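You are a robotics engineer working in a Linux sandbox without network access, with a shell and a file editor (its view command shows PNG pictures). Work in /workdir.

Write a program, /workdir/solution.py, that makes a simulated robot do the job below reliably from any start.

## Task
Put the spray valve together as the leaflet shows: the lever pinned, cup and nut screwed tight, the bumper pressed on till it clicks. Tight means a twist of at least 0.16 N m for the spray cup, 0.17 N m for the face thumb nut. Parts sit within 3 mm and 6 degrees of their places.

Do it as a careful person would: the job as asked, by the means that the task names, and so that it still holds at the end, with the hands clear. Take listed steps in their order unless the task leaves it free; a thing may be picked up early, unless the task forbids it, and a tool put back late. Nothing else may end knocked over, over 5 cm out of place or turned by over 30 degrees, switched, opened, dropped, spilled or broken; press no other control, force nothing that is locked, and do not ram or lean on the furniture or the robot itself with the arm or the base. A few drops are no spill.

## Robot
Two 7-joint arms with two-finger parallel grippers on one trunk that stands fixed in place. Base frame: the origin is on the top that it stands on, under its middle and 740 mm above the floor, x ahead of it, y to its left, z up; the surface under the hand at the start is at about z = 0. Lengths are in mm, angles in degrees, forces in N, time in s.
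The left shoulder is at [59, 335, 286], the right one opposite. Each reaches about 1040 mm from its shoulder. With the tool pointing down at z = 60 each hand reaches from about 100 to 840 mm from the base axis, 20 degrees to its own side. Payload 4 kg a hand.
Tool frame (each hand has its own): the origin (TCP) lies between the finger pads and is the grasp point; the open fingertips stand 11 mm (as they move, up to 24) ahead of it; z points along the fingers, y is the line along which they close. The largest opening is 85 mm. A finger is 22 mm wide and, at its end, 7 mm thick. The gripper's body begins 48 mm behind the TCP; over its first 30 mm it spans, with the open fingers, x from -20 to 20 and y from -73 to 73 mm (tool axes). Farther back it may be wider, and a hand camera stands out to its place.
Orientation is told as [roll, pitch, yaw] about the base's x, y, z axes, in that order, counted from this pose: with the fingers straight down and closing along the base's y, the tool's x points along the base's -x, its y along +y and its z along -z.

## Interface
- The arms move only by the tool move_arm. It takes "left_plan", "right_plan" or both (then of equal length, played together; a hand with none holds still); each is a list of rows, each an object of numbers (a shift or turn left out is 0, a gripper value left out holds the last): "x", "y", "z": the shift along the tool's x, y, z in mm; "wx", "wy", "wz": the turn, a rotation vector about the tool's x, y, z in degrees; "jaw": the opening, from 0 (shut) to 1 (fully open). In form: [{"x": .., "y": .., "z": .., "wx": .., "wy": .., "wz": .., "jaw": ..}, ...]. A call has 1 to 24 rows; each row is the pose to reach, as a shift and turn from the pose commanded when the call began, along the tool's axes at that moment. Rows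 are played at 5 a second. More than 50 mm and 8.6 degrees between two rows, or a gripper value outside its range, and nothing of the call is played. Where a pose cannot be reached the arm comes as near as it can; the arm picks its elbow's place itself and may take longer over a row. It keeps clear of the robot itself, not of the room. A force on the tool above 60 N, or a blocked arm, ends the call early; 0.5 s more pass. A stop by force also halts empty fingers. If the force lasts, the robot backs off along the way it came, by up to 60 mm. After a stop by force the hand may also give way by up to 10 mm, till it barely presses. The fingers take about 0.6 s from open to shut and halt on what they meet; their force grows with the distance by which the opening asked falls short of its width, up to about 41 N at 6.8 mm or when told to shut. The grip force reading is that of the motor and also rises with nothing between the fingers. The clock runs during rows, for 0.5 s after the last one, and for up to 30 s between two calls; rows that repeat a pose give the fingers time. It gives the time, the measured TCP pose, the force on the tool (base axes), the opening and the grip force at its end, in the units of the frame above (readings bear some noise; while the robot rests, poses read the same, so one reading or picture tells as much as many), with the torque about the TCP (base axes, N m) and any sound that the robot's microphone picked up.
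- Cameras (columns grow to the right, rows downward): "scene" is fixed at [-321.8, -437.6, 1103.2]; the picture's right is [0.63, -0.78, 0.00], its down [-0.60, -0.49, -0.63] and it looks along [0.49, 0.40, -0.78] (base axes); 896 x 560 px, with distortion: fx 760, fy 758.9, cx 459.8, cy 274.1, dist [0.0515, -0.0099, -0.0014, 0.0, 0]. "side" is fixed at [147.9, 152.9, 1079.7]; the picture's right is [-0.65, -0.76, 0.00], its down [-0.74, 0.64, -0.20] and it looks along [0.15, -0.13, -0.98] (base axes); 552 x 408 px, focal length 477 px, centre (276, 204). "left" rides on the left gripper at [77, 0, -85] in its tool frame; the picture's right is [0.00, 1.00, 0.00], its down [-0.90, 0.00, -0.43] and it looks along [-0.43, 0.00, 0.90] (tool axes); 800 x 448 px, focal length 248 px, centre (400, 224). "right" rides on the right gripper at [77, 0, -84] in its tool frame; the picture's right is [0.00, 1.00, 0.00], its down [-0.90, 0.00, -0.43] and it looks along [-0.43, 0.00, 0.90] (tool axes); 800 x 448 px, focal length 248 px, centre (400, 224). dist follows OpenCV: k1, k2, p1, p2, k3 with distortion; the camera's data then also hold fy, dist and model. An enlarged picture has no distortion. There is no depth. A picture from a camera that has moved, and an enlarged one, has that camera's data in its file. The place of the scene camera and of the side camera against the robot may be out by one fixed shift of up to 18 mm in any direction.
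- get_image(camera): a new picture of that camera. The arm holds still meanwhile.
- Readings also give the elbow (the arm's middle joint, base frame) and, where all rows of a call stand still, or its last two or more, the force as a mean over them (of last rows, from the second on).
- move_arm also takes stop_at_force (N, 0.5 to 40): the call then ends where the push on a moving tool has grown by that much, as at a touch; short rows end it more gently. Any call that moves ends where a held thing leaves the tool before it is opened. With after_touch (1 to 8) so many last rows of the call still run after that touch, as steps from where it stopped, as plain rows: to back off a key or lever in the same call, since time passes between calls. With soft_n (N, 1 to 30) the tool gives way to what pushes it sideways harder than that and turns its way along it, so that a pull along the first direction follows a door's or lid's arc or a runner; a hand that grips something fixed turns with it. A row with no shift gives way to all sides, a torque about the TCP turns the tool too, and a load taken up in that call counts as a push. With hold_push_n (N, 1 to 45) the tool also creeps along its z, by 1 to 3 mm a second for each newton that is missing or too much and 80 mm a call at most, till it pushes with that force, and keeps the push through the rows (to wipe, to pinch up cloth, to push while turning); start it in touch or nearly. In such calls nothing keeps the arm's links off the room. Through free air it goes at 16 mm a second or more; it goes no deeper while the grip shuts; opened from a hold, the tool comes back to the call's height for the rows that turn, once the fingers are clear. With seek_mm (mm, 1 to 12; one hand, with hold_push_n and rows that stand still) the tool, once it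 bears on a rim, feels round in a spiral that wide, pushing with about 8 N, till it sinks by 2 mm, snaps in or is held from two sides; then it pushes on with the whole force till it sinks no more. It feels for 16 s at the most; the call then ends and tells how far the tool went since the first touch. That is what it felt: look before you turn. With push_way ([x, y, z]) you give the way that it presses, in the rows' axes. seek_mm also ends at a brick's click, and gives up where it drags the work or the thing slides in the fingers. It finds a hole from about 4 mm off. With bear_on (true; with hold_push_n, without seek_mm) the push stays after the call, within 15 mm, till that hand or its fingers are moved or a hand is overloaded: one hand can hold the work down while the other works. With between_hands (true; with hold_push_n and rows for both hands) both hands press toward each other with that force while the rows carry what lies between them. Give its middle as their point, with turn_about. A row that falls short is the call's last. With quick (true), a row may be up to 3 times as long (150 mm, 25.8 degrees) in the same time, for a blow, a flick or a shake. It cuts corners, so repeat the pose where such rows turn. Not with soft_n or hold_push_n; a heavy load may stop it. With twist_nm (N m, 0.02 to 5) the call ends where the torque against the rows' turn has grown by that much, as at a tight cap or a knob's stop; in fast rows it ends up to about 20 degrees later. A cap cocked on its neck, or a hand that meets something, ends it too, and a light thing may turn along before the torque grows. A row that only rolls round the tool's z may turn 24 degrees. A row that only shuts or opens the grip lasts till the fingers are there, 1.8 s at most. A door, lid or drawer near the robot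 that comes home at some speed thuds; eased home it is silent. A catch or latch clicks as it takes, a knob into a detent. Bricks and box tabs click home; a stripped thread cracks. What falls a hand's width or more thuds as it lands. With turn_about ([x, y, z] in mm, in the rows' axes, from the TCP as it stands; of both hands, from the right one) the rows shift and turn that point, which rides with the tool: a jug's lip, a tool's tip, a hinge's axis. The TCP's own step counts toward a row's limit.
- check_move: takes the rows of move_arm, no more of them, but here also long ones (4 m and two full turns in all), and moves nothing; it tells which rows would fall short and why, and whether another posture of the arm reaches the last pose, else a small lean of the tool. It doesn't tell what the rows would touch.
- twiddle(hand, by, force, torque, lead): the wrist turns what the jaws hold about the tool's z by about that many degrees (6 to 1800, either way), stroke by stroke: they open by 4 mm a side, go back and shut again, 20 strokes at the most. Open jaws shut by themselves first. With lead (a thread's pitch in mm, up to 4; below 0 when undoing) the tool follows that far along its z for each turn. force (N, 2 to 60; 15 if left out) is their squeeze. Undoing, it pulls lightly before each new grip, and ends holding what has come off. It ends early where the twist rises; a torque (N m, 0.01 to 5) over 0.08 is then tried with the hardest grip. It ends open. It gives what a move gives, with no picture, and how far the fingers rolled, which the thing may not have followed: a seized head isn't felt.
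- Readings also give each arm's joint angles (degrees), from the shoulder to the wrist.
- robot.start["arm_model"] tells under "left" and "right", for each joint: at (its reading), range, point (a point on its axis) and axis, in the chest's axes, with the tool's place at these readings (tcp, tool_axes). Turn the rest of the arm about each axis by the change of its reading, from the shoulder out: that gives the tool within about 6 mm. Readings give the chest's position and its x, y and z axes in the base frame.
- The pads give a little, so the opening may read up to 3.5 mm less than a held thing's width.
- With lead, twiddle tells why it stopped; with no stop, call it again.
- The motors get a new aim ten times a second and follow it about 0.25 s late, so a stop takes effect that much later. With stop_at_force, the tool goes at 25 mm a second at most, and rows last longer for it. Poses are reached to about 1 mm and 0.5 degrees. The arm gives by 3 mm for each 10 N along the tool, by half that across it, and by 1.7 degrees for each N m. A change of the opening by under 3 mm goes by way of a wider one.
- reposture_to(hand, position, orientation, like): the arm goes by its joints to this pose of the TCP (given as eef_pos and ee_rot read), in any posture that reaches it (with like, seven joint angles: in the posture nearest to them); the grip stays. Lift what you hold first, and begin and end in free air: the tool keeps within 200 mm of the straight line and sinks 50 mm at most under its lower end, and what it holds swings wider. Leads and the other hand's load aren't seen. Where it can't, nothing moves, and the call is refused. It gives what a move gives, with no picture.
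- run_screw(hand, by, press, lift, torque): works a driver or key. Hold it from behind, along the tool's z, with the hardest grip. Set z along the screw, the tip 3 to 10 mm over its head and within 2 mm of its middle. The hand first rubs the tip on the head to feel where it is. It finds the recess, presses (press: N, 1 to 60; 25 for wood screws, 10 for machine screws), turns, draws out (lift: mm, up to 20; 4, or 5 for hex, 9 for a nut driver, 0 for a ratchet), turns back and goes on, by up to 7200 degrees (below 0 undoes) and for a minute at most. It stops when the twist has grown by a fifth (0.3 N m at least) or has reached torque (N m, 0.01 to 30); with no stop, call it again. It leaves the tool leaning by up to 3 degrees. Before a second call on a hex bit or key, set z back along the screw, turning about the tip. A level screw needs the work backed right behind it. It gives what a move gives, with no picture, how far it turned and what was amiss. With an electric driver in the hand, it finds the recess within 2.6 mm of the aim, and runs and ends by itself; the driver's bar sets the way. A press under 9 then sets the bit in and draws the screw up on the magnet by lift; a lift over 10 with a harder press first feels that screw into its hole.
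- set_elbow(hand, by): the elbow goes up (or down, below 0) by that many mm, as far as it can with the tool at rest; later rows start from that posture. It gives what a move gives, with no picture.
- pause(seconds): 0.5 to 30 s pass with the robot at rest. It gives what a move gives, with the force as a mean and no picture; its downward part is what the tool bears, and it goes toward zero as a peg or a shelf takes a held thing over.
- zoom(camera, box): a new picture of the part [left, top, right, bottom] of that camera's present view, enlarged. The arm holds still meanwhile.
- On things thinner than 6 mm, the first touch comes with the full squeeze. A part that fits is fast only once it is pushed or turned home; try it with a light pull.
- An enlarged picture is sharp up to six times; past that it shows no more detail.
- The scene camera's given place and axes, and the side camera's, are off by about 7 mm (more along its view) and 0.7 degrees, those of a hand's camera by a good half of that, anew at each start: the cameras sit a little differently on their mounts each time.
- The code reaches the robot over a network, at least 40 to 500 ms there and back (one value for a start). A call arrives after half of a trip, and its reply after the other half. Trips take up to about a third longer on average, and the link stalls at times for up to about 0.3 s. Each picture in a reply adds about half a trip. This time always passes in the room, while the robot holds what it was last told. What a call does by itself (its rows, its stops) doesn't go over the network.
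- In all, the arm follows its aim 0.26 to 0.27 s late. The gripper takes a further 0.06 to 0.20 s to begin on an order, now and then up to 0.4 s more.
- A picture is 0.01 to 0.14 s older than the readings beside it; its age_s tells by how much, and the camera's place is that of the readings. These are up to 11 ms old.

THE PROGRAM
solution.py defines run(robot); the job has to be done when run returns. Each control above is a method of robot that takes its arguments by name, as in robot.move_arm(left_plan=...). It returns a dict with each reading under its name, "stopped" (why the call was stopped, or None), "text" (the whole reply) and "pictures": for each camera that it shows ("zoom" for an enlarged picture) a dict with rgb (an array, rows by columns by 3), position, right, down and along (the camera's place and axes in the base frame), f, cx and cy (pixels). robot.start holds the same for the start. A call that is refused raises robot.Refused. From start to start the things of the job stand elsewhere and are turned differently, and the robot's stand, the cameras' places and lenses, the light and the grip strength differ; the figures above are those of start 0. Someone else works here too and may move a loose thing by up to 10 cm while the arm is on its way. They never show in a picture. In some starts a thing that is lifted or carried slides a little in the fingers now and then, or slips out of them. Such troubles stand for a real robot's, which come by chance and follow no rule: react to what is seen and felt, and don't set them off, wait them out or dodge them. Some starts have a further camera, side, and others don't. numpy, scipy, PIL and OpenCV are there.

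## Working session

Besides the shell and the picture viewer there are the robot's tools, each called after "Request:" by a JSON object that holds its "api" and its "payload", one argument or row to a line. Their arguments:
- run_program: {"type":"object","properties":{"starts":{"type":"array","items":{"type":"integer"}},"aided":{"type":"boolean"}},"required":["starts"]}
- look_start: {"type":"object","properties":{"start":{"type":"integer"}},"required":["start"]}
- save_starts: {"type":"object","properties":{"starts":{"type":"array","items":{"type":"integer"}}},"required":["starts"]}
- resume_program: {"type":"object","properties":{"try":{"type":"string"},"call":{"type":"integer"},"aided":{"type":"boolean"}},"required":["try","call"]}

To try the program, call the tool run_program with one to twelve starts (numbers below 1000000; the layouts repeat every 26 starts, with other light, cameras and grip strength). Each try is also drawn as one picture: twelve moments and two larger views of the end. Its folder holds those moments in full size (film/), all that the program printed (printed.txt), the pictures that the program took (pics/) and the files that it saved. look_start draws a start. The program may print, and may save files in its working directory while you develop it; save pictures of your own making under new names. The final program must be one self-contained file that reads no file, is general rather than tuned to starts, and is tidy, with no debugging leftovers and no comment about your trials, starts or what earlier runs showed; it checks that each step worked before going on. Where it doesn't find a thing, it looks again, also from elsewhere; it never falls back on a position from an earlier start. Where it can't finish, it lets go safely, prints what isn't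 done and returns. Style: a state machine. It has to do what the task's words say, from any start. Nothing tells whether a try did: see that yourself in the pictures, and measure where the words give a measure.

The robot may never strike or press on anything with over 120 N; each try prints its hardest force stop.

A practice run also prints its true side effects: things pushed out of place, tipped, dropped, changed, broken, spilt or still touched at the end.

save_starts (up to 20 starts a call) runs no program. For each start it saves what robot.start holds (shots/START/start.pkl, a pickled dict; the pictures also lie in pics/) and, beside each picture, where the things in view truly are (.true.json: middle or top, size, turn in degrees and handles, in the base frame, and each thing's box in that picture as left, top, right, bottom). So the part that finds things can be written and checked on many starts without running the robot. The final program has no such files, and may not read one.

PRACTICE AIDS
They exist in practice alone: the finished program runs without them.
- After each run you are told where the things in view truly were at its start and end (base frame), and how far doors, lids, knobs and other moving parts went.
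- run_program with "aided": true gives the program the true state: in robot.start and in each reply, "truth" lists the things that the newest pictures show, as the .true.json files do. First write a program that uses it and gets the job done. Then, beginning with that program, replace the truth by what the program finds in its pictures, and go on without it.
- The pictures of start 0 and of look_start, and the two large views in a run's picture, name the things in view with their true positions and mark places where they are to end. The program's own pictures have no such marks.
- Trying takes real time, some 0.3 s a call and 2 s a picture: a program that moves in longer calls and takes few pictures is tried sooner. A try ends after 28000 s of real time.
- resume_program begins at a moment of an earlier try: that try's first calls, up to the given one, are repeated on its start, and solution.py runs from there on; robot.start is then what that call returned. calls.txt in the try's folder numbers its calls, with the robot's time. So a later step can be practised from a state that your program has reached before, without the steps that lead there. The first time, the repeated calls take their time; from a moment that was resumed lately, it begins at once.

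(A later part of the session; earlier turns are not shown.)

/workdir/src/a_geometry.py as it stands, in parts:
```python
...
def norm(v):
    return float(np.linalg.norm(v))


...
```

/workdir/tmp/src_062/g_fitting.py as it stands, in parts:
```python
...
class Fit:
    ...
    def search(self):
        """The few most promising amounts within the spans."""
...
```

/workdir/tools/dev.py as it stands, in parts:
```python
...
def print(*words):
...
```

Request:
{"api": "run_program", "payload": {
  "starts": [56,58,66,70],
  "aided": true
}}

```text
start 56: the program ran to its end; ended at 1001 s after 492 calls; force stops 0; side effects: none; picture: runs/066_start56/film.png
truly, at the start (base frame, mm): spray valve body middle [308.0, 110.0, 90.0], turned -66.0 degrees; hold-open ring middle [337.0, 470.0, 15.0], turned -92.0 degrees; valve cartridge middle [212.0, 357.0, 19.0], turned -2.0 degrees; squeeze lever middle [308.0, -129.0, 20.0], turned -90.0 degrees; pivot pin middle [222.0, 464.0, 18.0], turned -92.0 degrees; mesh strainer middle [167.0, 433.0, 11.0], turned -127.0 degrees; flow restrictor middle [170.0, 123.0, 5.0], turned 36.0 degrees; face gasket middle [331.0, -240.0, 15.0], turned -90.0 degrees; spray face middle [279.0, -339.0, 6.0], turned 84.0 degrees; spray cup middle [155.0, -60.0, 24.0], turned -4.0 degrees; face thumb nut middle [426.0, -1.0, 8.0], turned 69.0 degrees; rubber bumper middle [443.0, 118.0, 11.0], turned 84.0 degrees; spray valve leaflet middle [625.0, 110.0, 133.0], turned -90.0 degrees; grey parts tray middle [341.0, -185.0, 7.0], turned -90.0 degrees; grey parts tray middle [305.0, 411.0, 9.0], turned -92.0 degrees
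truly, at the end (base frame, mm): spray valve body middle [300.0, 101.0, 90.0], turned 0.0 degrees; hold-open ring middle [300.0, 102.0, 22.0], turned -122.0 degrees; valve cartridge middle [322.0, 100.0, 130.0], turned 177.0 degrees; squeeze lever middle [346.0, 100.0, 104.0], turned -1.0 degrees; pivot pin middle [338.0, 93.0, 158.0], turned -1.0 degrees; mesh strainer middle [167.0, 433.0, 11.0], turned -127.0 degrees; flow restrictor middle [170.0, 123.0, 5.0], turned 36.0 degrees; face gasket middle [331.0, -240.0, 15.0], turned -90.0 degrees; spray face middle [279.0, -339.0, 6.0], turned 84.0 degrees; spray cup middle [300.0, 101.0, 191.0], turned 101.0 degrees; face thumb nut middle [426.0, -1.0, 8.0], turned 69.0 degrees; rubber bumper middle [300.0, 101.0, 195.0], turned 13.0 degrees; grey parts tray middle [305.0, 411.0, 9.0], turned -92.0 degrees
truly, parts that move: brown carton right top flap turns from 90 (shut) to 0 (open) degrees: -0 at the start, -0 to -0 on the way, -0 at the end; brown carton right wall turns from 90 (shut) to 0 (open) degrees: 2 at the start, 2 to 2 on the way, 2 at the end
k7/0 seen [-1.2,2.3] true [-1,2]
k7/0 seen [0.9,0.3] true [1,1]
k1/0 seen [0.9,1.0] true [1,1]
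k1/1 seen [4.4,1.4] true [4,2]
k1/1 seen [1.5,2.1] true [1,2]
k1/1 seen [1.6,-0.9] true [1,-1]
k1/2 seen [1.7,0.3] true [2,1]
k1/3 seen [2.9,5.1] true [3,6]
k1/3 seen [1.9,-1.4] true [2,-1]
k1/3 seen [0.5,-0.2] true [0,-1]
The spray valve is put together.

start 58: the program ran to its end; ended at 1140 s after 466 calls; force stops 0; side effects: none; picture: runs/066_start58/film.png
truly, at the start (base frame, mm): spray valve body middle [249.0, 106.0, 90.0], turned -146.0 degrees; hold-open ring middle [358.0, 453.0, 15.0], turned -91.0 degrees; valve cartridge middle [235.0, 337.0, 19.0], turned -1.0 degrees; squeeze lever middle [286.0, -172.0, 20.0], turned -77.0 degrees; pivot pin middle [244.0, 445.0, 18.0], turned -91.0 degrees; mesh strainer middle [531.0, 400.0, 7.0], turned 152.0 degrees; flow restrictor middle [174.0, 292.0, 9.0], turned -109.0 degrees; face gasket middle [333.0, -274.0, 15.0], turned -77.0 degrees; spray face middle [451.0, 14.0, 6.0], turned 62.0 degrees; spray cup middle [195.0, -270.0, 27.0], turned -128.0 degrees; face thumb nut middle [261.0, -45.0, 8.0], turned 6.0 degrees; rubber bumper middle [418.0, 183.0, 11.0], turned -43.0 degrees; spray valve leaflet middle [625.0, 110.0, 133.0], turned -90.0 degrees; grey parts tray middle [330.0, -218.0, 7.0], turned -77.0 degrees; grey parts tray middle [327.0, 393.0, 9.0], turned -91.0 degrees
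truly, at the end (base frame, mm): spray valve body middle [256.0, 158.0, 90.0], turned -8.0 degrees; hold-open ring middle [256.0, 159.0, 22.0], turned 101.0 degrees; valve cartridge middle [278.0, 155.0, 131.0], turned 82.0 degrees; squeeze lever middle [302.0, 152.0, 104.0], turned -8.0 degrees; pivot pin middle [293.0, 146.0, 158.0], turned -8.0 degrees; mesh strainer middle [531.0, 400.0, 7.0], turned 152.0 degrees; flow restrictor middle [174.0, 292.0, 9.0], turned -109.0 degrees; face gasket middle [333.0, -274.0, 15.0], turned -77.0 degrees; spray face middle [451.0, 14.0, 6.0], turned 62.0 degrees; spray cup middle [256.0, 158.0, 191.0], turned -83.0 degrees; face thumb nut middle [261.0, -45.0, 8.0], turned 6.0 degrees; rubber bumper middle [256.0, 158.0, 195.0], turned 41.0 degrees; grey parts tray middle [327.0, 393.0, 9.0], turned -91.0 degrees
k7/0 seen [2.4,1.0] true [2,0]
k7/0 seen [0.2,1.2] true [0,0]
k1/0 seen [0.2,0.6] true [0,0]
k1/1 seen [-2.6,1.7] true [-3,1]
k1/1 seen [-0.2,0.1] true [0,0]
k1/2 seen [1.6,1.1] true [1,1]
k1/3 seen [-3.4,6.0] true [-4,5]
k1/3 seen [-3.3,5.9] true [-4,5]
k1/3 seen [0.7,3.1] true [0,3]
k1/3 seen [0.5,0.2] true [0,-1]
The spray valve is put together.

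start 66: the program ran to its end; ended at 1003 s after 463 calls; force stops 0; side effects: none; picture: runs/066_start66/film.png
truly, at the start (base frame, mm): spray valve body middle [190.0, 94.0, 90.0], turned -50.0 degrees; hold-open ring middle [320.0, 415.0, 15.0], turned -90.0 degrees; valve cartridge middle [199.0, 298.0, 19.0], turned 0.0 degrees; squeeze lever middle [257.0, -179.0, 20.0], turned -90.0 degrees; pivot pin middle [206.0, 405.0, 18.0], turned -90.0 degrees; mesh strainer middle [326.0, 26.0, 7.0], turned 32.0 degrees; flow restrictor middle [181.0, 542.0, 5.0], turned 170.0 degrees; face gasket middle [280.0, -290.0, 15.0], turned -90.0 degrees; spray face middle [199.0, -63.0, 6.0], turned 65.0 degrees; spray cup middle [76.0, -88.0, 23.0], turned 30.0 degrees; face thumb nut middle [175.0, -298.0, 12.0], turned -24.0 degrees; rubber bumper middle [386.0, 170.0, 11.0], turned 61.0 degrees; spray valve leaflet middle [575.0, 60.0, 133.0], turned -90.0 degrees; grey parts tray middle [290.0, 355.0, 9.0], turned -90.0 degrees; grey parts tray middle [290.0, -235.0, 7.0], turned -90.0 degrees; red tape gun middle [199.0, 760.0, 29.0], turned 0.0 degrees
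truly, at the end (base frame, mm): spray valve body middle [239.0, 139.0, 90.0], turned 0.0 degrees; hold-open ring middle [238.0, 139.0, 22.0], turned 124.0 degrees; valve cartridge middle [261.0, 139.0, 131.0], turned -90.0 degrees; squeeze lever middle [285.0, 139.0, 104.0], turned 0.0 degrees; pivot pin middle [277.0, 131.0, 158.0], turned 0.0 degrees; mesh strainer middle [326.0, 26.0, 7.0], turned 32.0 degrees; flow restrictor middle [181.0, 542.0, 5.0], turned 170.0 degrees; face gasket middle [280.0, -290.0, 15.0], turned -90.0 degrees; spray face middle [199.0, -63.0, 6.0], turned 65.0 degrees; spray cup middle [239.0, 139.0, 191.0], turned 93.0 degrees; face thumb nut middle [175.0, -298.0, 12.0], turned -24.0 degrees; rubber bumper middle [239.0, 139.0, 195.0], turned 110.0 degrees; grey parts tray middle [290.0, 355.0, 9.0], turned -90.0 degrees
k7/0 seen [2.4,1.4] true [2,1]
k7/0 seen [1.1,0.8] true [1,1]
k1/0 seen [1.3,0.9] true [1,1]
k1/1 seen [-3.0,1.9] true [-3,2]
k1/1 seen [0.7,1.1] true [0,1]
k1/2 seen [0.4,1.0] true [0,1]
k1/3 seen [2.8,10.8] true [3,11]
k1/3 seen [0.8,0.3] true [1,0]
The spray valve is put together.

start 70: the program ran to its end; ended at 1066 s after 517 calls; force stops 0; side effects: none; picture: runs/066_start70/film.png
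truly, at the start (base frame, mm): spray valve body middle [317.0, 113.0, 90.0], turned 73.0 degrees; hold-open ring middle [415.0, 430.0, 15.0], turned -95.0 degrees; valve cartridge middle [284.0, 324.0, 19.0], turned -5.0 degrees; squeeze lever middle [358.0, -179.0, 20.0], turned -90.0 degrees; pivot pin middle [301.0, 430.0, 18.0], turned -95.0 degrees; mesh strainer middle [496.0, 478.0, 11.0], turned -79.0 degrees; flow restrictor middle [601.0, 304.0, 5.0], turned 70.0 degrees; face gasket middle [380.0, -290.0, 15.0], turned -90.0 degrees; spray face middle [471.0, -35.0, 6.0], turned -80.0 degrees; spray cup middle [245.0, -331.0, 27.0], turned -158.0 degrees; face thumb nut middle [330.0, -271.0, 12.0], turned 66.0 degrees; rubber bumper middle [514.0, 83.0, 11.0], turned 41.0 degrees; grey parts tray middle [390.0, -235.0, 7.0], turned -90.0 degrees; spray valve leaflet middle [675.0, 60.0, 133.0], turned -90.0 degrees
truly, at the end (base frame, mm): spray valve body middle [336.0, 82.0, 90.0], turned 0.0 degrees; hold-open ring middle [336.0, 81.0, 22.0], turned -110.0 degrees; valve cartridge middle [358.0, 82.0, 130.0], turned -115.0 degrees; squeeze lever middle [382.0, 82.0, 104.0], turned 0.0 degrees; pivot pin middle [374.0, 74.0, 158.0], turned 0.0 degrees; mesh strainer middle [496.0, 478.0, 11.0], turned -79.0 degrees; flow restrictor middle [601.0, 304.0, 5.0], turned 70.0 degrees; face gasket middle [380.0, -290.0, 15.0], turned -90.0 degrees; spray face middle [471.0, -35.0, 6.0], turned -80.0 degrees; spray cup middle [336.0, 82.0, 191.0], turned -35.0 degrees; face thumb nut middle [330.0, -271.0, 12.0], turned 66.0 degrees; rubber bumper middle [336.0, 82.0, 195.0], turned 123.0 degrees; grey parts tray middle [380.0, 373.0, 9.0], turned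 -95.0 degrees; red tape gun middle [298.0, 760.0, 29.0], turned 0.0 degrees
truly, parts that move: brown carton right wall turns from 90 (shut) to 0 (open) degrees: 2 at the start, 2 to 2 on the way, 2 at the end
k7/0 seen [1.1,1.4] true [1,1]
k7/0 seen [0.5,0.7] true [0,1]
k1/0 seen [0.7,0.5] true [0,1]
k1/1 seen [2.8,-3.4] true [3,-4]
k1/1 seen [0.6,-0.4] true [0,-1]
k1/2 seen [-0.2,2.9] true [0,3]
k1/2 seen [-0.7,1.7] true [-1,1]
k1/3 seen [-0.9,6.0] true [-1,6]
k1/3 seen [-2.2,3.4] true [-3,3]
k1/3 seen [-0.6,2.3] true [-1,2]
k1/3 seen [-0.0,0.1] true [0,1]
The spray valve is put together.
```

```bash
cd /workdir && grep "^In " runs/066_*/log.txt | grep -v "mm off"; for d in runs/066_*; do awk '/^k1\/0/{f=1} f' $d/log.txt | python -c "
import sys,re,numpy as np
for l in sys.stdin:
    m=re.search(r'F=(\[.*?\])',l)
    if m and np.linalg.norm(eval(m[1]))>4.5 or 'REFUSED' in l: print('$d'[-6:],l[:130].rstrip())
"; done; awk '/^k1\/3 seen \[-3.4/{f=1} /^k1\/3 seen \[-3.3/{f=0} f' runs/066_start58/log.txt | grep -v "zoom\|get_image" | sed 's/ q=\[[^]]*\]//' | cut -c1-180 | head -40
```

```text
runs/066_start58/log.txt:In thread_ring: the hold-open ring has left the fingers
runs/066_start58/log.txt:In centre_ring: neither hand finds a way to the ring
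tart70 #368 mv l1  p=[324.3,124.0,39.2] r=[0,65,40] F=[-0.9,3.5,5.7] w=9.9 q=[-29,84,-57,95,12,67,117] t=720 (2s)
k1/3 seen [-3.4,6.0] true [-4,5]
  PLAN hold-open ring left cost=540 cam=70 open=14 tcp=[290.3,123.1,40.4] (0.8s)
#401 mv l1  p=[255.4,157.7,273.9] r=[0,0,109] F=[-0.4,0.0,-0.5] w=13.8 t=959 (2s)
  PLAN hold-open ring left cost=650 cam=70 open=14 tcp=[290.3,123.1,40.4] (0.9s)
#402 mv l1  p=[255.4,157.7,273.9] r=[0,0,109] F=[0.1,0.1,0.4] w=13.8 t=967 (7s)
  PLAN hold-open ring left cost=760 cam=70 open=14 tcp=[290.3,123.1,40.4] (0.9s)
#403 mv l1  p=[255.4,157.7,273.9] r=[0,0,109] F=[-0.1,0.3,1.2] w=13.8 t=975 (8s)
  PLAN hold-open ring left cost=870 cam=70 open=14 tcp=[290.3,123.1,40.4] (0.9s)
#404 mv l1  p=[255.4,157.7,273.9] r=[0,0,109] F=[0.6,-0.2,0.7] w=13.8 t=983 (8s)
In centre_ring: neither hand finds a way to the ring
STATE recover hold-open ring call=404 t=983 real=1616 cup[0,-0,191]/0 bump[0,-0,195]/0
#405 rp l  p=[359.6,490.6,376.1] r=[0,0,180] F=[-0.3,-0.9,-0.4] w=13.8 t=993 (9s)
STATE survey hold-open ring call=405 t=993 real=1625 cup[0,-0,191]/0 bump[0,-0,195]/0
#406 rp l  p=[299.5,229.9,469.8] r=[0,0,0] F=[0.2,0.0,-0.4] w=13.8 t=1001 (10s)
#412 rp r  p=[298.8,-230.2,469.9] r=[-0,-0,0] F=[-0.2,0.1,-0.1] w=14.0 t=1009 (8s)
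  FIND mesh strainer 0.34 [531,400,7] truth ([531.0, 400.0, 7.0], 0)
STATE centre_ring hold-open ring call=417 t=1009 real=1671 bump[0,-0,195]/0 ring[5,-4,22]/0
#418 rp r  p=[359.2,-490.1,375.6] r=[-0,-0,-180] F=[-0.4,0.1,-0.4] w=14.0 t=1020 (11s)
#419 rp l  p=[254.6,157.6,274.4] r=[0,0,0] F=[0.4,-0.1,-0.5] w=13.8 t=1023 (3s)
  SEE ring [420] sp=[20,20,0,0,0,0] sup=0.49 merit=0.45 moved=[4.5,-4.9,0.0]/[-0.0,0.0,-0.0] err=[-0.3,-0.3,-0.5] tilt=0 (0.2s)
  SEE body [420] sp=[4,4,0,0,0,2] sup=0.56 merit=0.53 moved=[0.8,1.2,-0.0]/[-0.0,-0.0,-0.5] err=[-0.0,0.7,-0.0] tilt=0 dyaw=0.3 (0.1s)
#421 rp l  p=[255.0,158.0,274.4] r=[0,0,150] F=[0.3,0.0,0.4] w=13.8 t=1032 (8s)
  SEE ring [422] sp=[20,20,0,0,0,0] sup=0.75 merit=0.74 moved=[4.4,-5.0,0.0]/[0.0,0.0,-0.0] err=[-0.4,-0.5,-0.5] tilt=0 (0.2s)
  SEE body [422] sp=[4,4,0,0,0,2] sup=0.77 merit=0.77 moved=[1.6,0.9,0.0]/[-0.0,0.0,-0.6] err=[0.7,0.4,0.0] tilt=0 dyaw=0.2 (0.1s)
NOTE ring [-3.73  6.   -0.  ] [-2.83  5.89 -0.  ]
```

```bash
cd /workdir && cat src/[a-z]_*.py | grep -v 'print("NOTE' > solution.py; python tools/lint.py; python -m py_compile solution.py; cp solution.py tmp/solution_067.py; rm -rf tmp/src_067; cp -r src tmp/src_067; diff tmp/solution_062.py solution.py
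```

```text
undefined set()
unused defs []
unused names [] unused attrs set() unused imports set()
unknown attrs set()
unused local edges {'eye'}
unused local edges {'eye'}
long lines []
1955,1965c1955,1957
<     def take(self, part, use, hands, grips=working_grips):
<         """Shut one of the hands on a part."""
<         use = use and remembered(use)
<         _, hand, place, grip, opening = self.choose_grip(part, grips, use, -1.5, hands)
<         hand.other.make_way()
<         above = hover(part, place, place @ grip)
<         self.tried.append((hand, place @ grip))
<         views = hand.look_twice(carry(place, part.skin), hand.aside(above), above, opening)
<         self.tried.pop()
<         self.bench.sight_loose(part, views)
<         _, hand, place, grip, opening = self.choose_grip(part, grips, use, 0.0, [hand])
---
>     def straddle(self, part, plan):
>         """Lower the open fingers on either side of a part."""
>         _, hand, place, grip, opening = plan
1982c1974,1978
<         hand.grip(part, shift(*(inverse(hand.pose) @ tool)[:3, 3] * [1, 0, 1]) @ inverse(grip))
---
> 
>     def pinch(self, part, plan):
>         """Shut the fingers on the part that they straddle."""
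>         _, hand, place, grip, _ = plan
>         hand.grip(part, shift(*(inverse(hand.pose) @ place @ grip)[:3, 3] * [1, 0, 1]) @ inverse(grip))
1984a1981,1994
> 
>     def take(self, part, use, hands, grips=working_grips):
>         """Shut one of the hands on a part."""
>         use = use and remembered(use)
>         _, hand, place, grip, opening = self.choose_grip(part, grips, use, -1.5, hands)
>         hand.other.make_way()
>         above = hover(part, place, place @ grip)
>         self.tried.append((hand, place @ grip))
>         views = hand.look_twice(carry(place, part.skin), hand.aside(above), above, opening)
>         self.tried.pop()
>         self.bench.sight_loose(part, views)
>         plan = self.choose_grip(part, grips, use, 0.0, [hand])
>         self.straddle(part, plan)
>         self.pinch(part, plan)
2368c2378
<             if ring.merit < SURE or norm(error) < 0.7:
---
>             if ring.merit < 0.22 or norm(error) < 0.7:
2375,2377c2385,2387
<     def centre_ring(self):
<         """See that the ring lies evenly round the body's post, and slide it there if it does not."""
<         bench, hand, errors = self.bench, self.worker, []
---
>     def sight_ring(self):
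>         """The ring's middle and the shift that would centre it, seen from above on two sides."""
>         bench, hand, rows = self.bench, self.worker, []
2382,2384c2392,2427
<             errors.append(self.ring_error(view, self.sight_fitted(RING, [view], [20, 20, 0, 0, 0, 0])))
<         error = np.mean(errors, axis=0)
<         if norm(error) < 2.0:
---
>             ring = self.sight_fitted(RING, [view], [20, 20, 0, 0, 0, 0])
>             rows.append((ring[:3, 3], self.ring_error(view, ring)))
>         return np.mean(rows, axis=0)
> 
>     def straddle_ring(self, middle, error):
>         """Set the fingers over the ring's wire, if that can be where it runs across the way to go; the plan for this."""
>         def grips(part, T):
>             return [(penalty + 250.0 * abs(unit(error) @ place[:3, 0]), place, *rest) for penalty, place, *rest in moving_grips(part, T)]
> 
>         self.bench.note_loose(RING, shift(*middle))
>         for _ in range(4):
>             with self.room.with_also("post", [solid for part, T in self.bench.assembly() for solid in part.solids(shift(*-error) @ T)]):
>                 plan = self.fetcher.choose_grip(RING, grips, None, 0.0, self.hands)
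>             self.worker = plan.hand
>             self.worker.other.make_way()
>             self.worker.set_fingers(plan.opening)
>             with contextlib.suppress(NoWay):
>                 self.fetcher.straddle(RING, plan)
>                 return plan
>         raise NoWay("neither hand finds a way to the ring")
> 
>     def push_ring(self, hand, tool, push):
>         """Shift the ring with its wire loose between the fingers, from the tool's pose that suits it as it lies."""
>         hand.slide(Z, opening=WIDTHS[RING] + 4.0)
>         end = shift(*push + 0.5 * (hand.opening - WIDTHS[RING]) * unit(push)) @ tool
>         hand.slide((end - hand.pose)[:3, 3] * [1, 1, 0], 3.0, stop_at_force=4.0)
>         hand.trim(end, Z, 0.7)
>         hand.way_out = [shift(*-2.0 * unit(push)) @ hand.goal @ shift(z=-back) for back in (0.0, 25.0, 70.0)]
>         self.bench.note_fitted(RING, HOMES[RING])
>         hand.withdraw()
> 
>     def centre_ring(self):
>         """See that the ring lies evenly round the body's post, and shift it there if it does not."""
>         middle, error = self.sight_ring()
>         # While the ring is easy to get at, it is set more exactly than it has to be.
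>         if norm(error) < (1.7 if PIN not in self.bench.fitted and self.troubles[RING] < 3 else 2.1):
2386,2390c2429,2437
<         bench.note_loose(RING, shift(*-error) @ bench.body @ HOMES[RING])
<         with self.room.with_also("post", [solid for part, T in bench.assembly() for solid in part.solids(shift(*-error) @ T)]):
<             hand = self.worker = self.fetcher.take(RING, None, self.hands, moving_grips)
<         hand.slide(Z)
<         self.settle_ring(hand, shift(z=-70.0))
---
>         plan = self.straddle_ring(middle, error)
>         push = plan.place[:3, 1] * (error @ plan.place[:3, 1])
>         # A pinch swings the ring aside, so it is only for a way along which the fingers cannot push.
>         if norm(push) > 0.75 * norm(error):
>             self.push_ring(plan.hand, plan.place @ plan.grip, push)
>         else:
>             self.fetcher.pinch(RING, plan)
>             plan.hand.slide(Z)
>             self.settle_ring(plan.hand, shift(z=-70.0))
```

Request:
{"api": "run_program", "payload": {
  "starts": [73,76,77,78,79,81,82,83]
}}

```text
start 73: the program ran to its end; ended at 1541 s after 715 calls; force stops 0; side effects: none; picture: runs/067_start73/film.png
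truly, at the start (base frame, mm): spray valve body middle [278.0, 75.0, 90.0], turned -23.0 degrees; hold-open ring middle [348.0, 397.0, 15.0], turned -91.0 degrees; valve cartridge middle [225.0, 282.0, 19.0], turned -1.0 degrees; squeeze lever middle [308.0, -179.0, 20.0], turned -90.0 degrees; pivot pin middle [234.0, 389.0, 18.0], turned -91.0 degrees; mesh strainer middle [414.0, 60.0, 7.0], turned 124.0 degrees; flow restrictor middle [184.0, 226.0, 9.0], turned -114.0 degrees; face gasket middle [330.0, -290.0, 15.0], turned -90.0 degrees; spray face middle [441.0, -273.0, 10.0], turned 13.0 degrees; spray cup middle [324.0, -58.0, 23.0], turned 175.0 degrees; face thumb nut middle [418.0, -5.0, 8.0], turned 91.0 degrees; rubber bumper middle [374.0, 257.0, 15.0], turned 57.0 degrees; grey parts tray middle [340.0, -235.0, 7.0], turned -90.0 degrees; spray valve leaflet middle [627.0, 114.0, 133.0], turned -90.0 degrees; grey parts tray middle [317.0, 338.0, 9.0], turned -91.0 degrees
truly, at the end (base frame, mm): spray valve body middle [299.0, 120.0, 90.0], turned -1.0 degrees; hold-open ring middle [299.0, 120.0, 22.0], turned -127.0 degrees; valve cartridge middle [321.0, 120.0, 130.0], turned -176.0 degrees; squeeze lever middle [346.0, 120.0, 104.0], turned -1.0 degrees; pivot pin middle [337.0, 113.0, 158.0], turned -1.0 degrees; mesh strainer middle [299.0, 120.0, 163.0], turned 114.0 degrees; flow restrictor middle [299.0, 120.0, 175.0], turned -136.0 degrees; face gasket middle [299.0, 120.0, 190.0], turned -94.0 degrees; spray face middle [300.0, 120.0, 198.0], turned -20.0 degrees; spray cup middle [299.0, 120.0, 191.0], turned 155.0 degrees; face thumb nut middle [299.0, 120.0, 212.0], turned 21.0 degrees; rubber bumper middle [299.0, 120.0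, 195.0], turned -18.0 degrees; grey parts tray middle [317.0, 338.0, 9.0], turned -91.0 degrees
In centre_ring: the ring lay 2.9 mm off
In pin_lever: the lever does not go between the hinge's ears
In pin_lever: the pivot pin does not go into its hole
In drop_in: the mesh strainer has left the fingers
The spray valve is put together.

start 76: the program ran to its end; ended at 1037 s after 452 calls; force stops 0; side effects: none; picture: runs/067_start76/film.png
truly, at the start (base frame, mm): spray valve body middle [321.0, 15.0, 90.0], turned 80.0 degrees; hold-open ring middle [394.0, 431.0, 15.0], turned -83.0 degrees; valve cartridge middle [289.0, 300.0, 19.0], turned 7.0 degrees; squeeze lever middle [358.0, -179.0, 20.0], turned -90.0 degrees; pivot pin middle [282.0, 407.0, 18.0], turned -83.0 degrees; mesh strainer middle [488.0, 341.0, 11.0], turned -15.0 degrees; flow restrictor middle [504.0, 419.0, 9.0], turned -73.0 degrees; face gasket middle [381.0, -290.0, 15.0], turned -90.0 degrees; spray face middle [447.0, 2.0, 6.0], turned -139.0 degrees; spray cup middle [205.0, -322.0, 24.0], turned 102.0 degrees; face thumb nut middle [510.0, -4.0, 8.0], turned 88.0 degrees; rubber bumper middle [462.0, 130.0, 11.0], turned 9.0 degrees; spray valve leaflet middle [675.0, 60.0, 133.0], turned -90.0 degrees; grey parts tray middle [391.0, -235.0, 7.0], turned -90.0 degrees; grey parts tray middle [372.0, 368.0, 9.0], turned -83.0 degrees
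truly, at the end (base frame, mm): spray valve body middle [302.0, 55.0, 90.0], turned 0.0 degrees; hold-open ring middle [302.0, 56.0, 22.0], turned -129.0 degrees; valve cartridge middle [324.0, 55.0, 130.0], turned 180.0 degrees; squeeze lever middle [348.0, 55.0, 104.0], turned 0.0 degrees; pivot pin middle [340.0, 48.0, 158.0], turned 0.0 degrees; mesh strainer middle [302.0, 54.0, 163.0], turned -135.0 degrees; flow restrictor middle [302.0, 54.0, 175.0], turned -123.0 degrees; face gasket middle [301.0, 54.0, 190.0], turned -121.0 degrees; spray face middle [302.0, 55.0, 198.0], turned 179.0 degrees; spray cup middle [302.0, 55.0, 191.0], turned 166.0 degrees; face thumb nut middle [302.0, 55.0, 212.0], turned -63.0 degrees; rubber bumper middle [302.0, 55.0, 195.0], turned -70.0 degrees; grey parts tray middle [372.0, 368.0, 9.0], turned -83.0 degrees; red tape gun middle [299.0, 760.0, 29.0], turned 0.0 degrees
truly, parts that move: brown carton right wall turns from 90 (shut) to 0 (open) degrees: 2 at the start, 2 to 2 on the way, 2 at the end
In centre_ring: the ring lay 2.2 mm off
The spray valve is put together.

start 77: the program ran to its end; ended at 1267 s after 590 calls; force stops 0; side effects: none; picture: runs/067_start77/film.png
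truly, at the start (base frame, mm): spray valve body middle [460.0, 128.0, 90.0], turned 173.0 degrees; hold-open ring middle [403.0, 532.0, 15.0], turned -92.0 degrees; valve cartridge middle [278.0, 419.0, 19.0], turned -2.0 degrees; squeeze lever middle [357.0, -79.0, 20.0], turned -90.0 degrees; pivot pin middle [288.0, 526.0, 18.0], turned -92.0 degrees; mesh strainer middle [306.0, 193.0, 7.0], turned -90.0 degrees; flow restrictor middle [273.0, 135.0, 5.0], turned 173.0 degrees; face gasket middle [380.0, -190.0, 15.0], turned -90.0 degrees; spray face middle [493.0, -162.0, 10.0], turned 146.0 degrees; spray cup middle [312.0, -157.0, 27.0], turned -84.0 degrees; face thumb nut middle [243.0, -117.0, 12.0], turned -142.0 degrees; rubber bumper middle [362.0, 287.0, 11.0], turned -6.0 degrees; spray valve leaflet middle [675.0, 160.0, 133.0], turned -90.0 degrees; grey parts tray middle [390.0, -135.0, 7.0], turned -90.0 degrees; grey parts tray middle [370.0, 473.0, 9.0], turned -92.0 degrees
truly, at the end (base frame, mm): spray valve body middle [402.0, 80.0, 90.0], turned -1.0 degrees; hold-open ring middle [401.0, 81.0, 22.0], turned -127.0 degrees; valve cartridge middle [424.0, 79.0, 130.0], turned -91.0 degrees; squeeze lever middle [448.0, 78.0, 104.0], turned -1.0 degrees; pivot pin middle [440.0, 72.0, 158.0], turned -1.0 degrees; mesh strainer middle [402.0, 79.0, 163.0], turned -71.0 degrees; flow restrictor middle [402.0, 79.0, 175.0], turned 106.0 degrees; face gasket middle [402.0, 80.0, 190.0], turned -84.0 degrees; spray face middle [401.0, 80.0, 198.0], turned 41.0 degrees; spray cup middle [402.0, 80.0, 191.0], turned 115.0 degrees; face thumb nut middle [402.0, 80.0, 212.0], turned 52.0 degrees; rubber bumper middle [402.0, 80.0, 195.0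], turned -56.0 degrees; grey parts tray middle [370.0, 473.0, 9.0], turned -92.0 degrees
truly, parts that move: brown carton right wall turns from 90 (shut) to 0 (open) degrees: 2 at the start, 2 to 2 on the way, 2 at the end
In check_seat: the face gasket does not sit in its place
The spray valve is put together.

start 78: the program ran to its end; ended at 1231 s after 601 calls; force stops 0; side effects: none; picture: runs/067_start78/film.png
truly, at the start (base frame, mm): spray valve body middle [421.0, 144.0, 90.0], turned 163.0 degrees; hold-open ring middle [414.0, 518.0, 15.0], turned -91.0 degrees; valve cartridge middle [291.0, 403.0, 19.0], turned -1.0 degrees; squeeze lever middle [357.0, -79.0, 20.0], turned -90.0 degrees; pivot pin middle [300.0, 510.0, 18.0], turned -91.0 degrees; mesh strainer middle [502.0, 287.0, 7.0], turned 71.0 degrees; flow restrictor middle [541.0, 225.0, 5.0], turned 80.0 degrees; face gasket middle [380.0, -190.0, 15.0], turned -90.0 degrees; spray face middle [261.0, 35.0, 6.0], turned -53.0 degrees; spray cup middle [274.0, -230.0, 27.0], turned -7.0 degrees; face thumb nut middle [490.0, -33.0, 12.0], turned -107.0 degrees; rubber bumper middle [510.0, 381.0, 15.0], turned -46.0 degrees; grey parts tray middle [390.0, -135.0, 7.0], turned -90.0 degrees; spray valve leaflet middle [672.0, 149.0, 133.0], turned -90.0 degrees; grey parts tray middle [383.0, 459.0, 9.0], turned -91.0 degrees
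truly, at the end (base frame, mm): spray valve body middle [360.0, 159.0, 90.0], turned 1.0 degrees; hold-open ring middle [360.0, 159.0, 22.0], turned -125.0 degrees; valve cartridge middle [382.0, 159.0, 130.0], turned 180.0 degrees; squeeze lever middle [406.0, 159.0, 104.0], turned 1.0 degrees; pivot pin middle [398.0, 152.0, 158.0], turned 1.0 degrees; face gasket middle [360.0, 159.0, 190.0], turned 9.0 degrees; spray face middle [359.0, 159.0, 198.0], turned 64.0 degrees; spray cup middle [360.0, 159.0, 191.0], turned -86.0 degrees; face thumb nut middle [360.0, 159.0, 212.0], turned -162.0 degrees; rubber bumper middle [360.0, 159.0, 195.0], turned -144.0 degrees; grey parts tray middle [383.0, 459.0, 9.0], turned -91.0 degrees
In centre_ring: the ring lay 1.9 mm off
In press_on: the rubber bumper is not seen where it should be
The spray valve is put together.

start 79: the program ran to its end; ended at 1330 s after 598 calls; force stops 0; side effects: none; picture: runs/067_start79/film.png
truly, at the start (base frame, mm): spray valve body middle [236.0, -71.0, 90.0], turned 107.0 degrees; hold-open ring middle [341.0, 254.0, 15.0], turned -92.0 degrees; valve cartridge middle [217.0, 141.0, 19.0], turned -2.0 degrees; squeeze lever middle [308.0, -329.0, 20.0], turned -90.0 degrees; pivot pin middle [227.0, 248.0, 18.0], turned -92.0 degrees; mesh strainer middle [295.0, 397.0, 7.0], turned -78.0 degrees; flow restrictor middle [215.0, 309.0, 9.0], turned 96.0 degrees; face gasket middle [330.0, -440.0, 15.0], turned -90.0 degrees; spray face middle [196.0, -229.0, 6.0], turned 64.0 degrees; spray cup middle [460.0, -189.0, 23.0], turned 109.0 degrees; face thumb nut middle [476.0, -498.0, 12.0], turned 169.0 degrees; rubber bumper middle [420.0,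 -52.0, 11.0], turned 62.0 degrees; spray valve leaflet middle [625.0, -90.0, 133.0], turned -90.0 degrees; grey parts tray middle [309.0, 195.0, 9.0], turned -92.0 degrees; grey parts tray middle [340.0, -385.0, 7.0], turned -90.0 degrees
truly, at the end (base frame, mm): spray valve body middle [269.0, -94.0, 90.0], turned 1.0 degrees; hold-open ring middle [269.0, -94.0, 22.0], turned -46.0 degrees; valve cartridge middle [291.0, -94.0, 130.0], turned -176.0 degrees; squeeze lever middle [315.0, -93.0, 104.0], turned 1.0 degrees; pivot pin middle [307.0, -100.0, 158.0], turned 1.0 degrees; mesh strainer middle [269.0, -94.0, 163.0], turned -52.0 degrees; flow restrictor middle [269.0, -94.0, 175.0], turned -18.0 degrees; face gasket middle [269.0, -94.0, 190.0], turned 3.0 degrees; spray face middle [269.0, -95.0, 198.0], turned 84.0 degrees; spray cup middle [269.0, -94.0, 191.0], turned -178.0 degrees; face thumb nut middle [269.0, -94.0, 212.0], turned -85.0 degrees; rubber bumper middle [269.0, -94.0, 195.0], turned 52.0 degrees; red tape gun middle [248.0, 610.0, 29.0], turned 0.0 degrees; grey parts tray middle [340.0, -385.0, 7.0], turned -90.0 degrees
truly, parts that move: brown carton right wall turns from 90 (shut) to 0 (open) degrees: 2 at the start, 2 to 2 on the way, 2 at the end; brown carton right top flap turns from 90 (shut) to 0 (open) degrees: -0 at the start, -0 to -0 on the way, -0 at the end
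In centre_ring: the ring lay 2.0 mm off
In check_seat: the face gasket does not sit in its place
The spray valve is put together.

start 81: the program ran to its end; ended at 1211 s after 475 calls; force stops 0; side effects: none; picture: runs/067_start81/film.png
truly, at the start (base frame, mm): spray valve body middle [396.0, 88.0, 90.0], turned -174.0 degrees; hold-open ring middle [406.0, 488.0, 15.0], turned -97.0 degrees; valve cartridge middle [272.0, 387.0, 19.0], turned -7.0 degrees; squeeze lever middle [358.0, -129.0, 20.0], turned -90.0 degrees; pivot pin middle [292.0, 493.0, 18.0], turned -97.0 degrees; mesh strainer middle [287.0, 139.0, 7.0], turned -94.0 degrees; flow restrictor middle [260.0, 216.0, 5.0], turned 118.0 degrees; face gasket middle [380.0, -240.0, 15.0], turned -90.0 degrees; spray face middle [256.0, -173.0, 10.0], turned 8.0 degrees; spray cup middle [473.0, -186.0, 27.0], turned 116.0 degrees; face thumb nut middle [492.0, -25.0, 8.0], turned -120.0 degrees; rubber bumper middle [397.0, 248.0, 11.0], turned -166.0 degrees; grey parts tray middle [390.0, -185.0, 7.0], turned -90.0 degrees; spray valve leaflet middle [672.0, 120.0, 133.0], turned -90.0 degrees
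truly, at the end (base frame, mm): spray valve body middle [400.0, 100.0, 90.0], turned -6.0 degrees; hold-open ring middle [400.0, 102.0, 22.0], turned -69.0 degrees; valve cartridge middle [422.0, 98.0, 130.0], turned -96.0 degrees; squeeze lever middle [446.0, 95.0, 104.0], turned -6.0 degrees; pivot pin middle [437.0, 90.0, 158.0], turned -6.0 degrees; mesh strainer middle [400.0, 100.0, 163.0], turned -104.0 degrees; flow restrictor middle [400.0, 101.0, 175.0], turned 88.0 degrees; face gasket middle [401.0, 101.0, 190.0], turned 35.0 degrees; spray face middle [401.0, 100.0, 198.0], turned -9.0 degrees; spray cup middle [400.0, 100.0, 191.0], turned -130.0 degrees; face thumb nut middle [400.0, 100.0, 212.0], turned -2.0 degrees; rubber bumper middle [400.0, 100.0, 195.0], turned 129.0 degrees; grey parts tray middle [369.0, 433.0, 9.0], turned -97.0 degrees
The spray valve is put together.

start 82: the program ran to its end; ended at 1072 s after 477 calls; force stops 0; side effects: none; picture: runs/067_start82/film.png
truly, at the start (base frame, mm): spray valve body middle [308.0, 110.0, 90.0], turned -66.0 degrees; hold-open ring middle [337.0, 470.0, 15.0], turned -92.0 degrees; valve cartridge middle [212.0, 357.0, 19.0], turned -2.0 degrees; squeeze lever middle [308.0, -129.0, 20.0], turned -90.0 degrees; pivot pin middle [222.0, 464.0, 18.0], turned -92.0 degrees; mesh strainer middle [167.0, 433.0, 11.0], turned -127.0 degrees; flow restrictor middle [170.0, 123.0, 5.0], turned 36.0 degrees; face gasket middle [331.0, -240.0, 15.0], turned -90.0 degrees; spray face middle [279.0, -339.0, 6.0], turned 84.0 degrees; spray cup middle [155.0, -60.0, 24.0], turned -4.0 degrees; face thumb nut middle [426.0, -1.0, 8.0], turned 69.0 degrees; rubber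 bumper middle [443.0, 118.0, 11.0], turned 84.0 degrees; spray valve leaflet middle [625.0, 110.0, 133.0], turned -90.0 degrees; grey parts tray middle [305.0, 411.0, 9.0], turned -92.0 degrees; grey parts tray middle [341.0, -185.0, 7.0], turned -90.0 degrees
truly, at the end (base frame, mm): spray valve body middle [300.0, 100.0, 90.0], turned 0.0 degrees; hold-open ring middle [300.0, 101.0, 22.0], turned -58.0 degrees; valve cartridge middle [323.0, 100.0, 130.0], turned 126.0 degrees; squeeze lever middle [347.0, 100.0, 104.0], turned 0.0 degrees; pivot pin middle [338.0, 93.0, 158.0], turned 0.0 degrees; mesh strainer middle [300.0, 100.0, 163.0], turned -101.0 degrees; flow restrictor middle [301.0, 100.0, 175.0], turned -19.0 degrees; face gasket middle [301.0, 100.0, 190.0], turned -175.0 degrees; spray face middle [301.0, 100.0, 198.0], turned -23.0 degrees; spray cup middle [300.0, 100.0, 191.0], turned -166.0 degrees; face thumb nut middle [300.0, 100.0, 212.0], turned -62.0 degrees; rubber bumper middle [300.0, 100.0, 195.0], turned 3.0 degrees; grey parts tray middle [305.0, 411.0, 9.0], turned -92.0 degrees
The spray valve is put together.

start 83: the program ran to its end; ended at 1253 s after 568 calls; force stops 0; side effects: none; picture: runs/067_start83/film.png
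truly, at the start (base frame, mm): spray valve body middle [321.0, -44.0, 90.0], turned 142.0 degrees; hold-open ring middle [379.0, 359.0, 15.0], turned -79.0 degrees; valve cartridge middle [283.0, 221.0, 19.0], turned 11.0 degrees; squeeze lever middle [358.0, -279.0, 20.0], turned -90.0 degrees; pivot pin middle [269.0, 328.0, 18.0], turned -79.0 degrees; mesh strainer middle [360.0, 107.0, 7.0], turned 166.0 degrees; flow restrictor middle [537.0, 307.0, 5.0], turned -34.0 degrees; face gasket middle [380.0, -390.0, 15.0], turned -90.0 degrees; spray face middle [519.0, 11.0, 6.0], turned 60.0 degrees; spray cup middle [168.0, -311.0, 23.0], turned 23.0 degrees; face thumb nut middle [252.0, -180.0, 8.0], turned -84.0 degrees; rubber bumper middle [407.0, 260.0, 15.0], turned 21.0 degrees; grey parts tray middle [390.0, -335.0, 7.0], turned -90.0 degrees; grey parts tray middle [361.0, 295.0, 9.0], turned -79.0 degrees; spray valve leaflet middle [675.0, -40.0, 133.0], turned -90.0 degrees
truly, at the end (base frame, mm): spray valve body middle [339.0, -19.0, 90.0], turned 0.0 degrees; hold-open ring middle [339.0, -20.0, 22.0], turned -124.0 degrees; valve cartridge middle [361.0, -19.0, 130.0], turned 176.0 degrees; squeeze lever middle [385.0, -19.0, 104.0], turned 0.0 degrees; pivot pin middle [377.0, -26.0, 158.0], turned 0.0 degrees; mesh strainer middle [338.0, -19.0, 163.0], turned 118.0 degrees; flow restrictor middle [338.0, -19.0, 175.0], turned -73.0 degrees; face gasket middle [339.0, -19.0, 190.0], turned -46.0 degrees; spray face middle [338.0, -19.0, 198.0], turned -167.0 degrees; spray cup middle [339.0, -19.0, 191.0], turned 104.0 degrees; face thumb nut middle [339.0, -19.0, 212.0], turned 26.0 degrees; rubber bumper middle [339.0, -19.0, 195.0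], turned 1.0 degrees; red tape gun middle [298.0, 660.0, 29.0], turned 0.0 degrees; grey parts tray middle [390.0, -335.0, 7.0], turned -90.0 degrees; grey parts tray middle [360.0, 295.0, 9.0], turned -79.0 degrees
truly, parts that move: brown carton right wall turns from 90 (shut) to 0 (open) degrees: 2 at the start, 2 to 2 on the way, 2 at the end
In stand_body: the valve body is not seen where it should be
In check_seat: the face gasket does not sit in its place
The spray valve is put together.
```

```bash
cd /workdir; cat tmp/cs.py; cmp solution.py tmp/solution_067.py && echo same
```

```text
import sys,glob,os,cv2,numpy as np
rows=[]
for r in sys.argv[1:]:
    d='/workdir/runs/'+r
    L=[l.split() for l in open(d+'/calls.txt')]
    L=[l for l in L if l and l[0].isdigit()]
    tw=[int(l[0]) for l in L if 'twiddle' in l][0]
    calls=[int(l[0]) for l in L if l[-1]=='zoom']
    pics=sorted(glob.glob(d+'/pics/*_zoom.png'),key=lambda f:int(os.path.basename(f).split('_')[0]))
    sel=[n for n in calls if n<tw][-21:-1]
    ims=[]
    for n in sel:
        im=cv2.imread(pics[calls.index(n)-len(calls)]); h,w=im.shape[:2]
        im=cv2.resize(im[:,w//2-h//2:w//2+h//2],(160,160),interpolation=cv2.INTER_AREA)
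        cv2.putText(im,'%s #%d'%(r[9:],n),(3,14),0,0.45,(0,0,255),1); ims.append(im)
    rows+=[np.hstack(ims[:10]),np.hstack(ims[10:])]
cv2.imwrite('m.png',np.vstack(rows))
same
```

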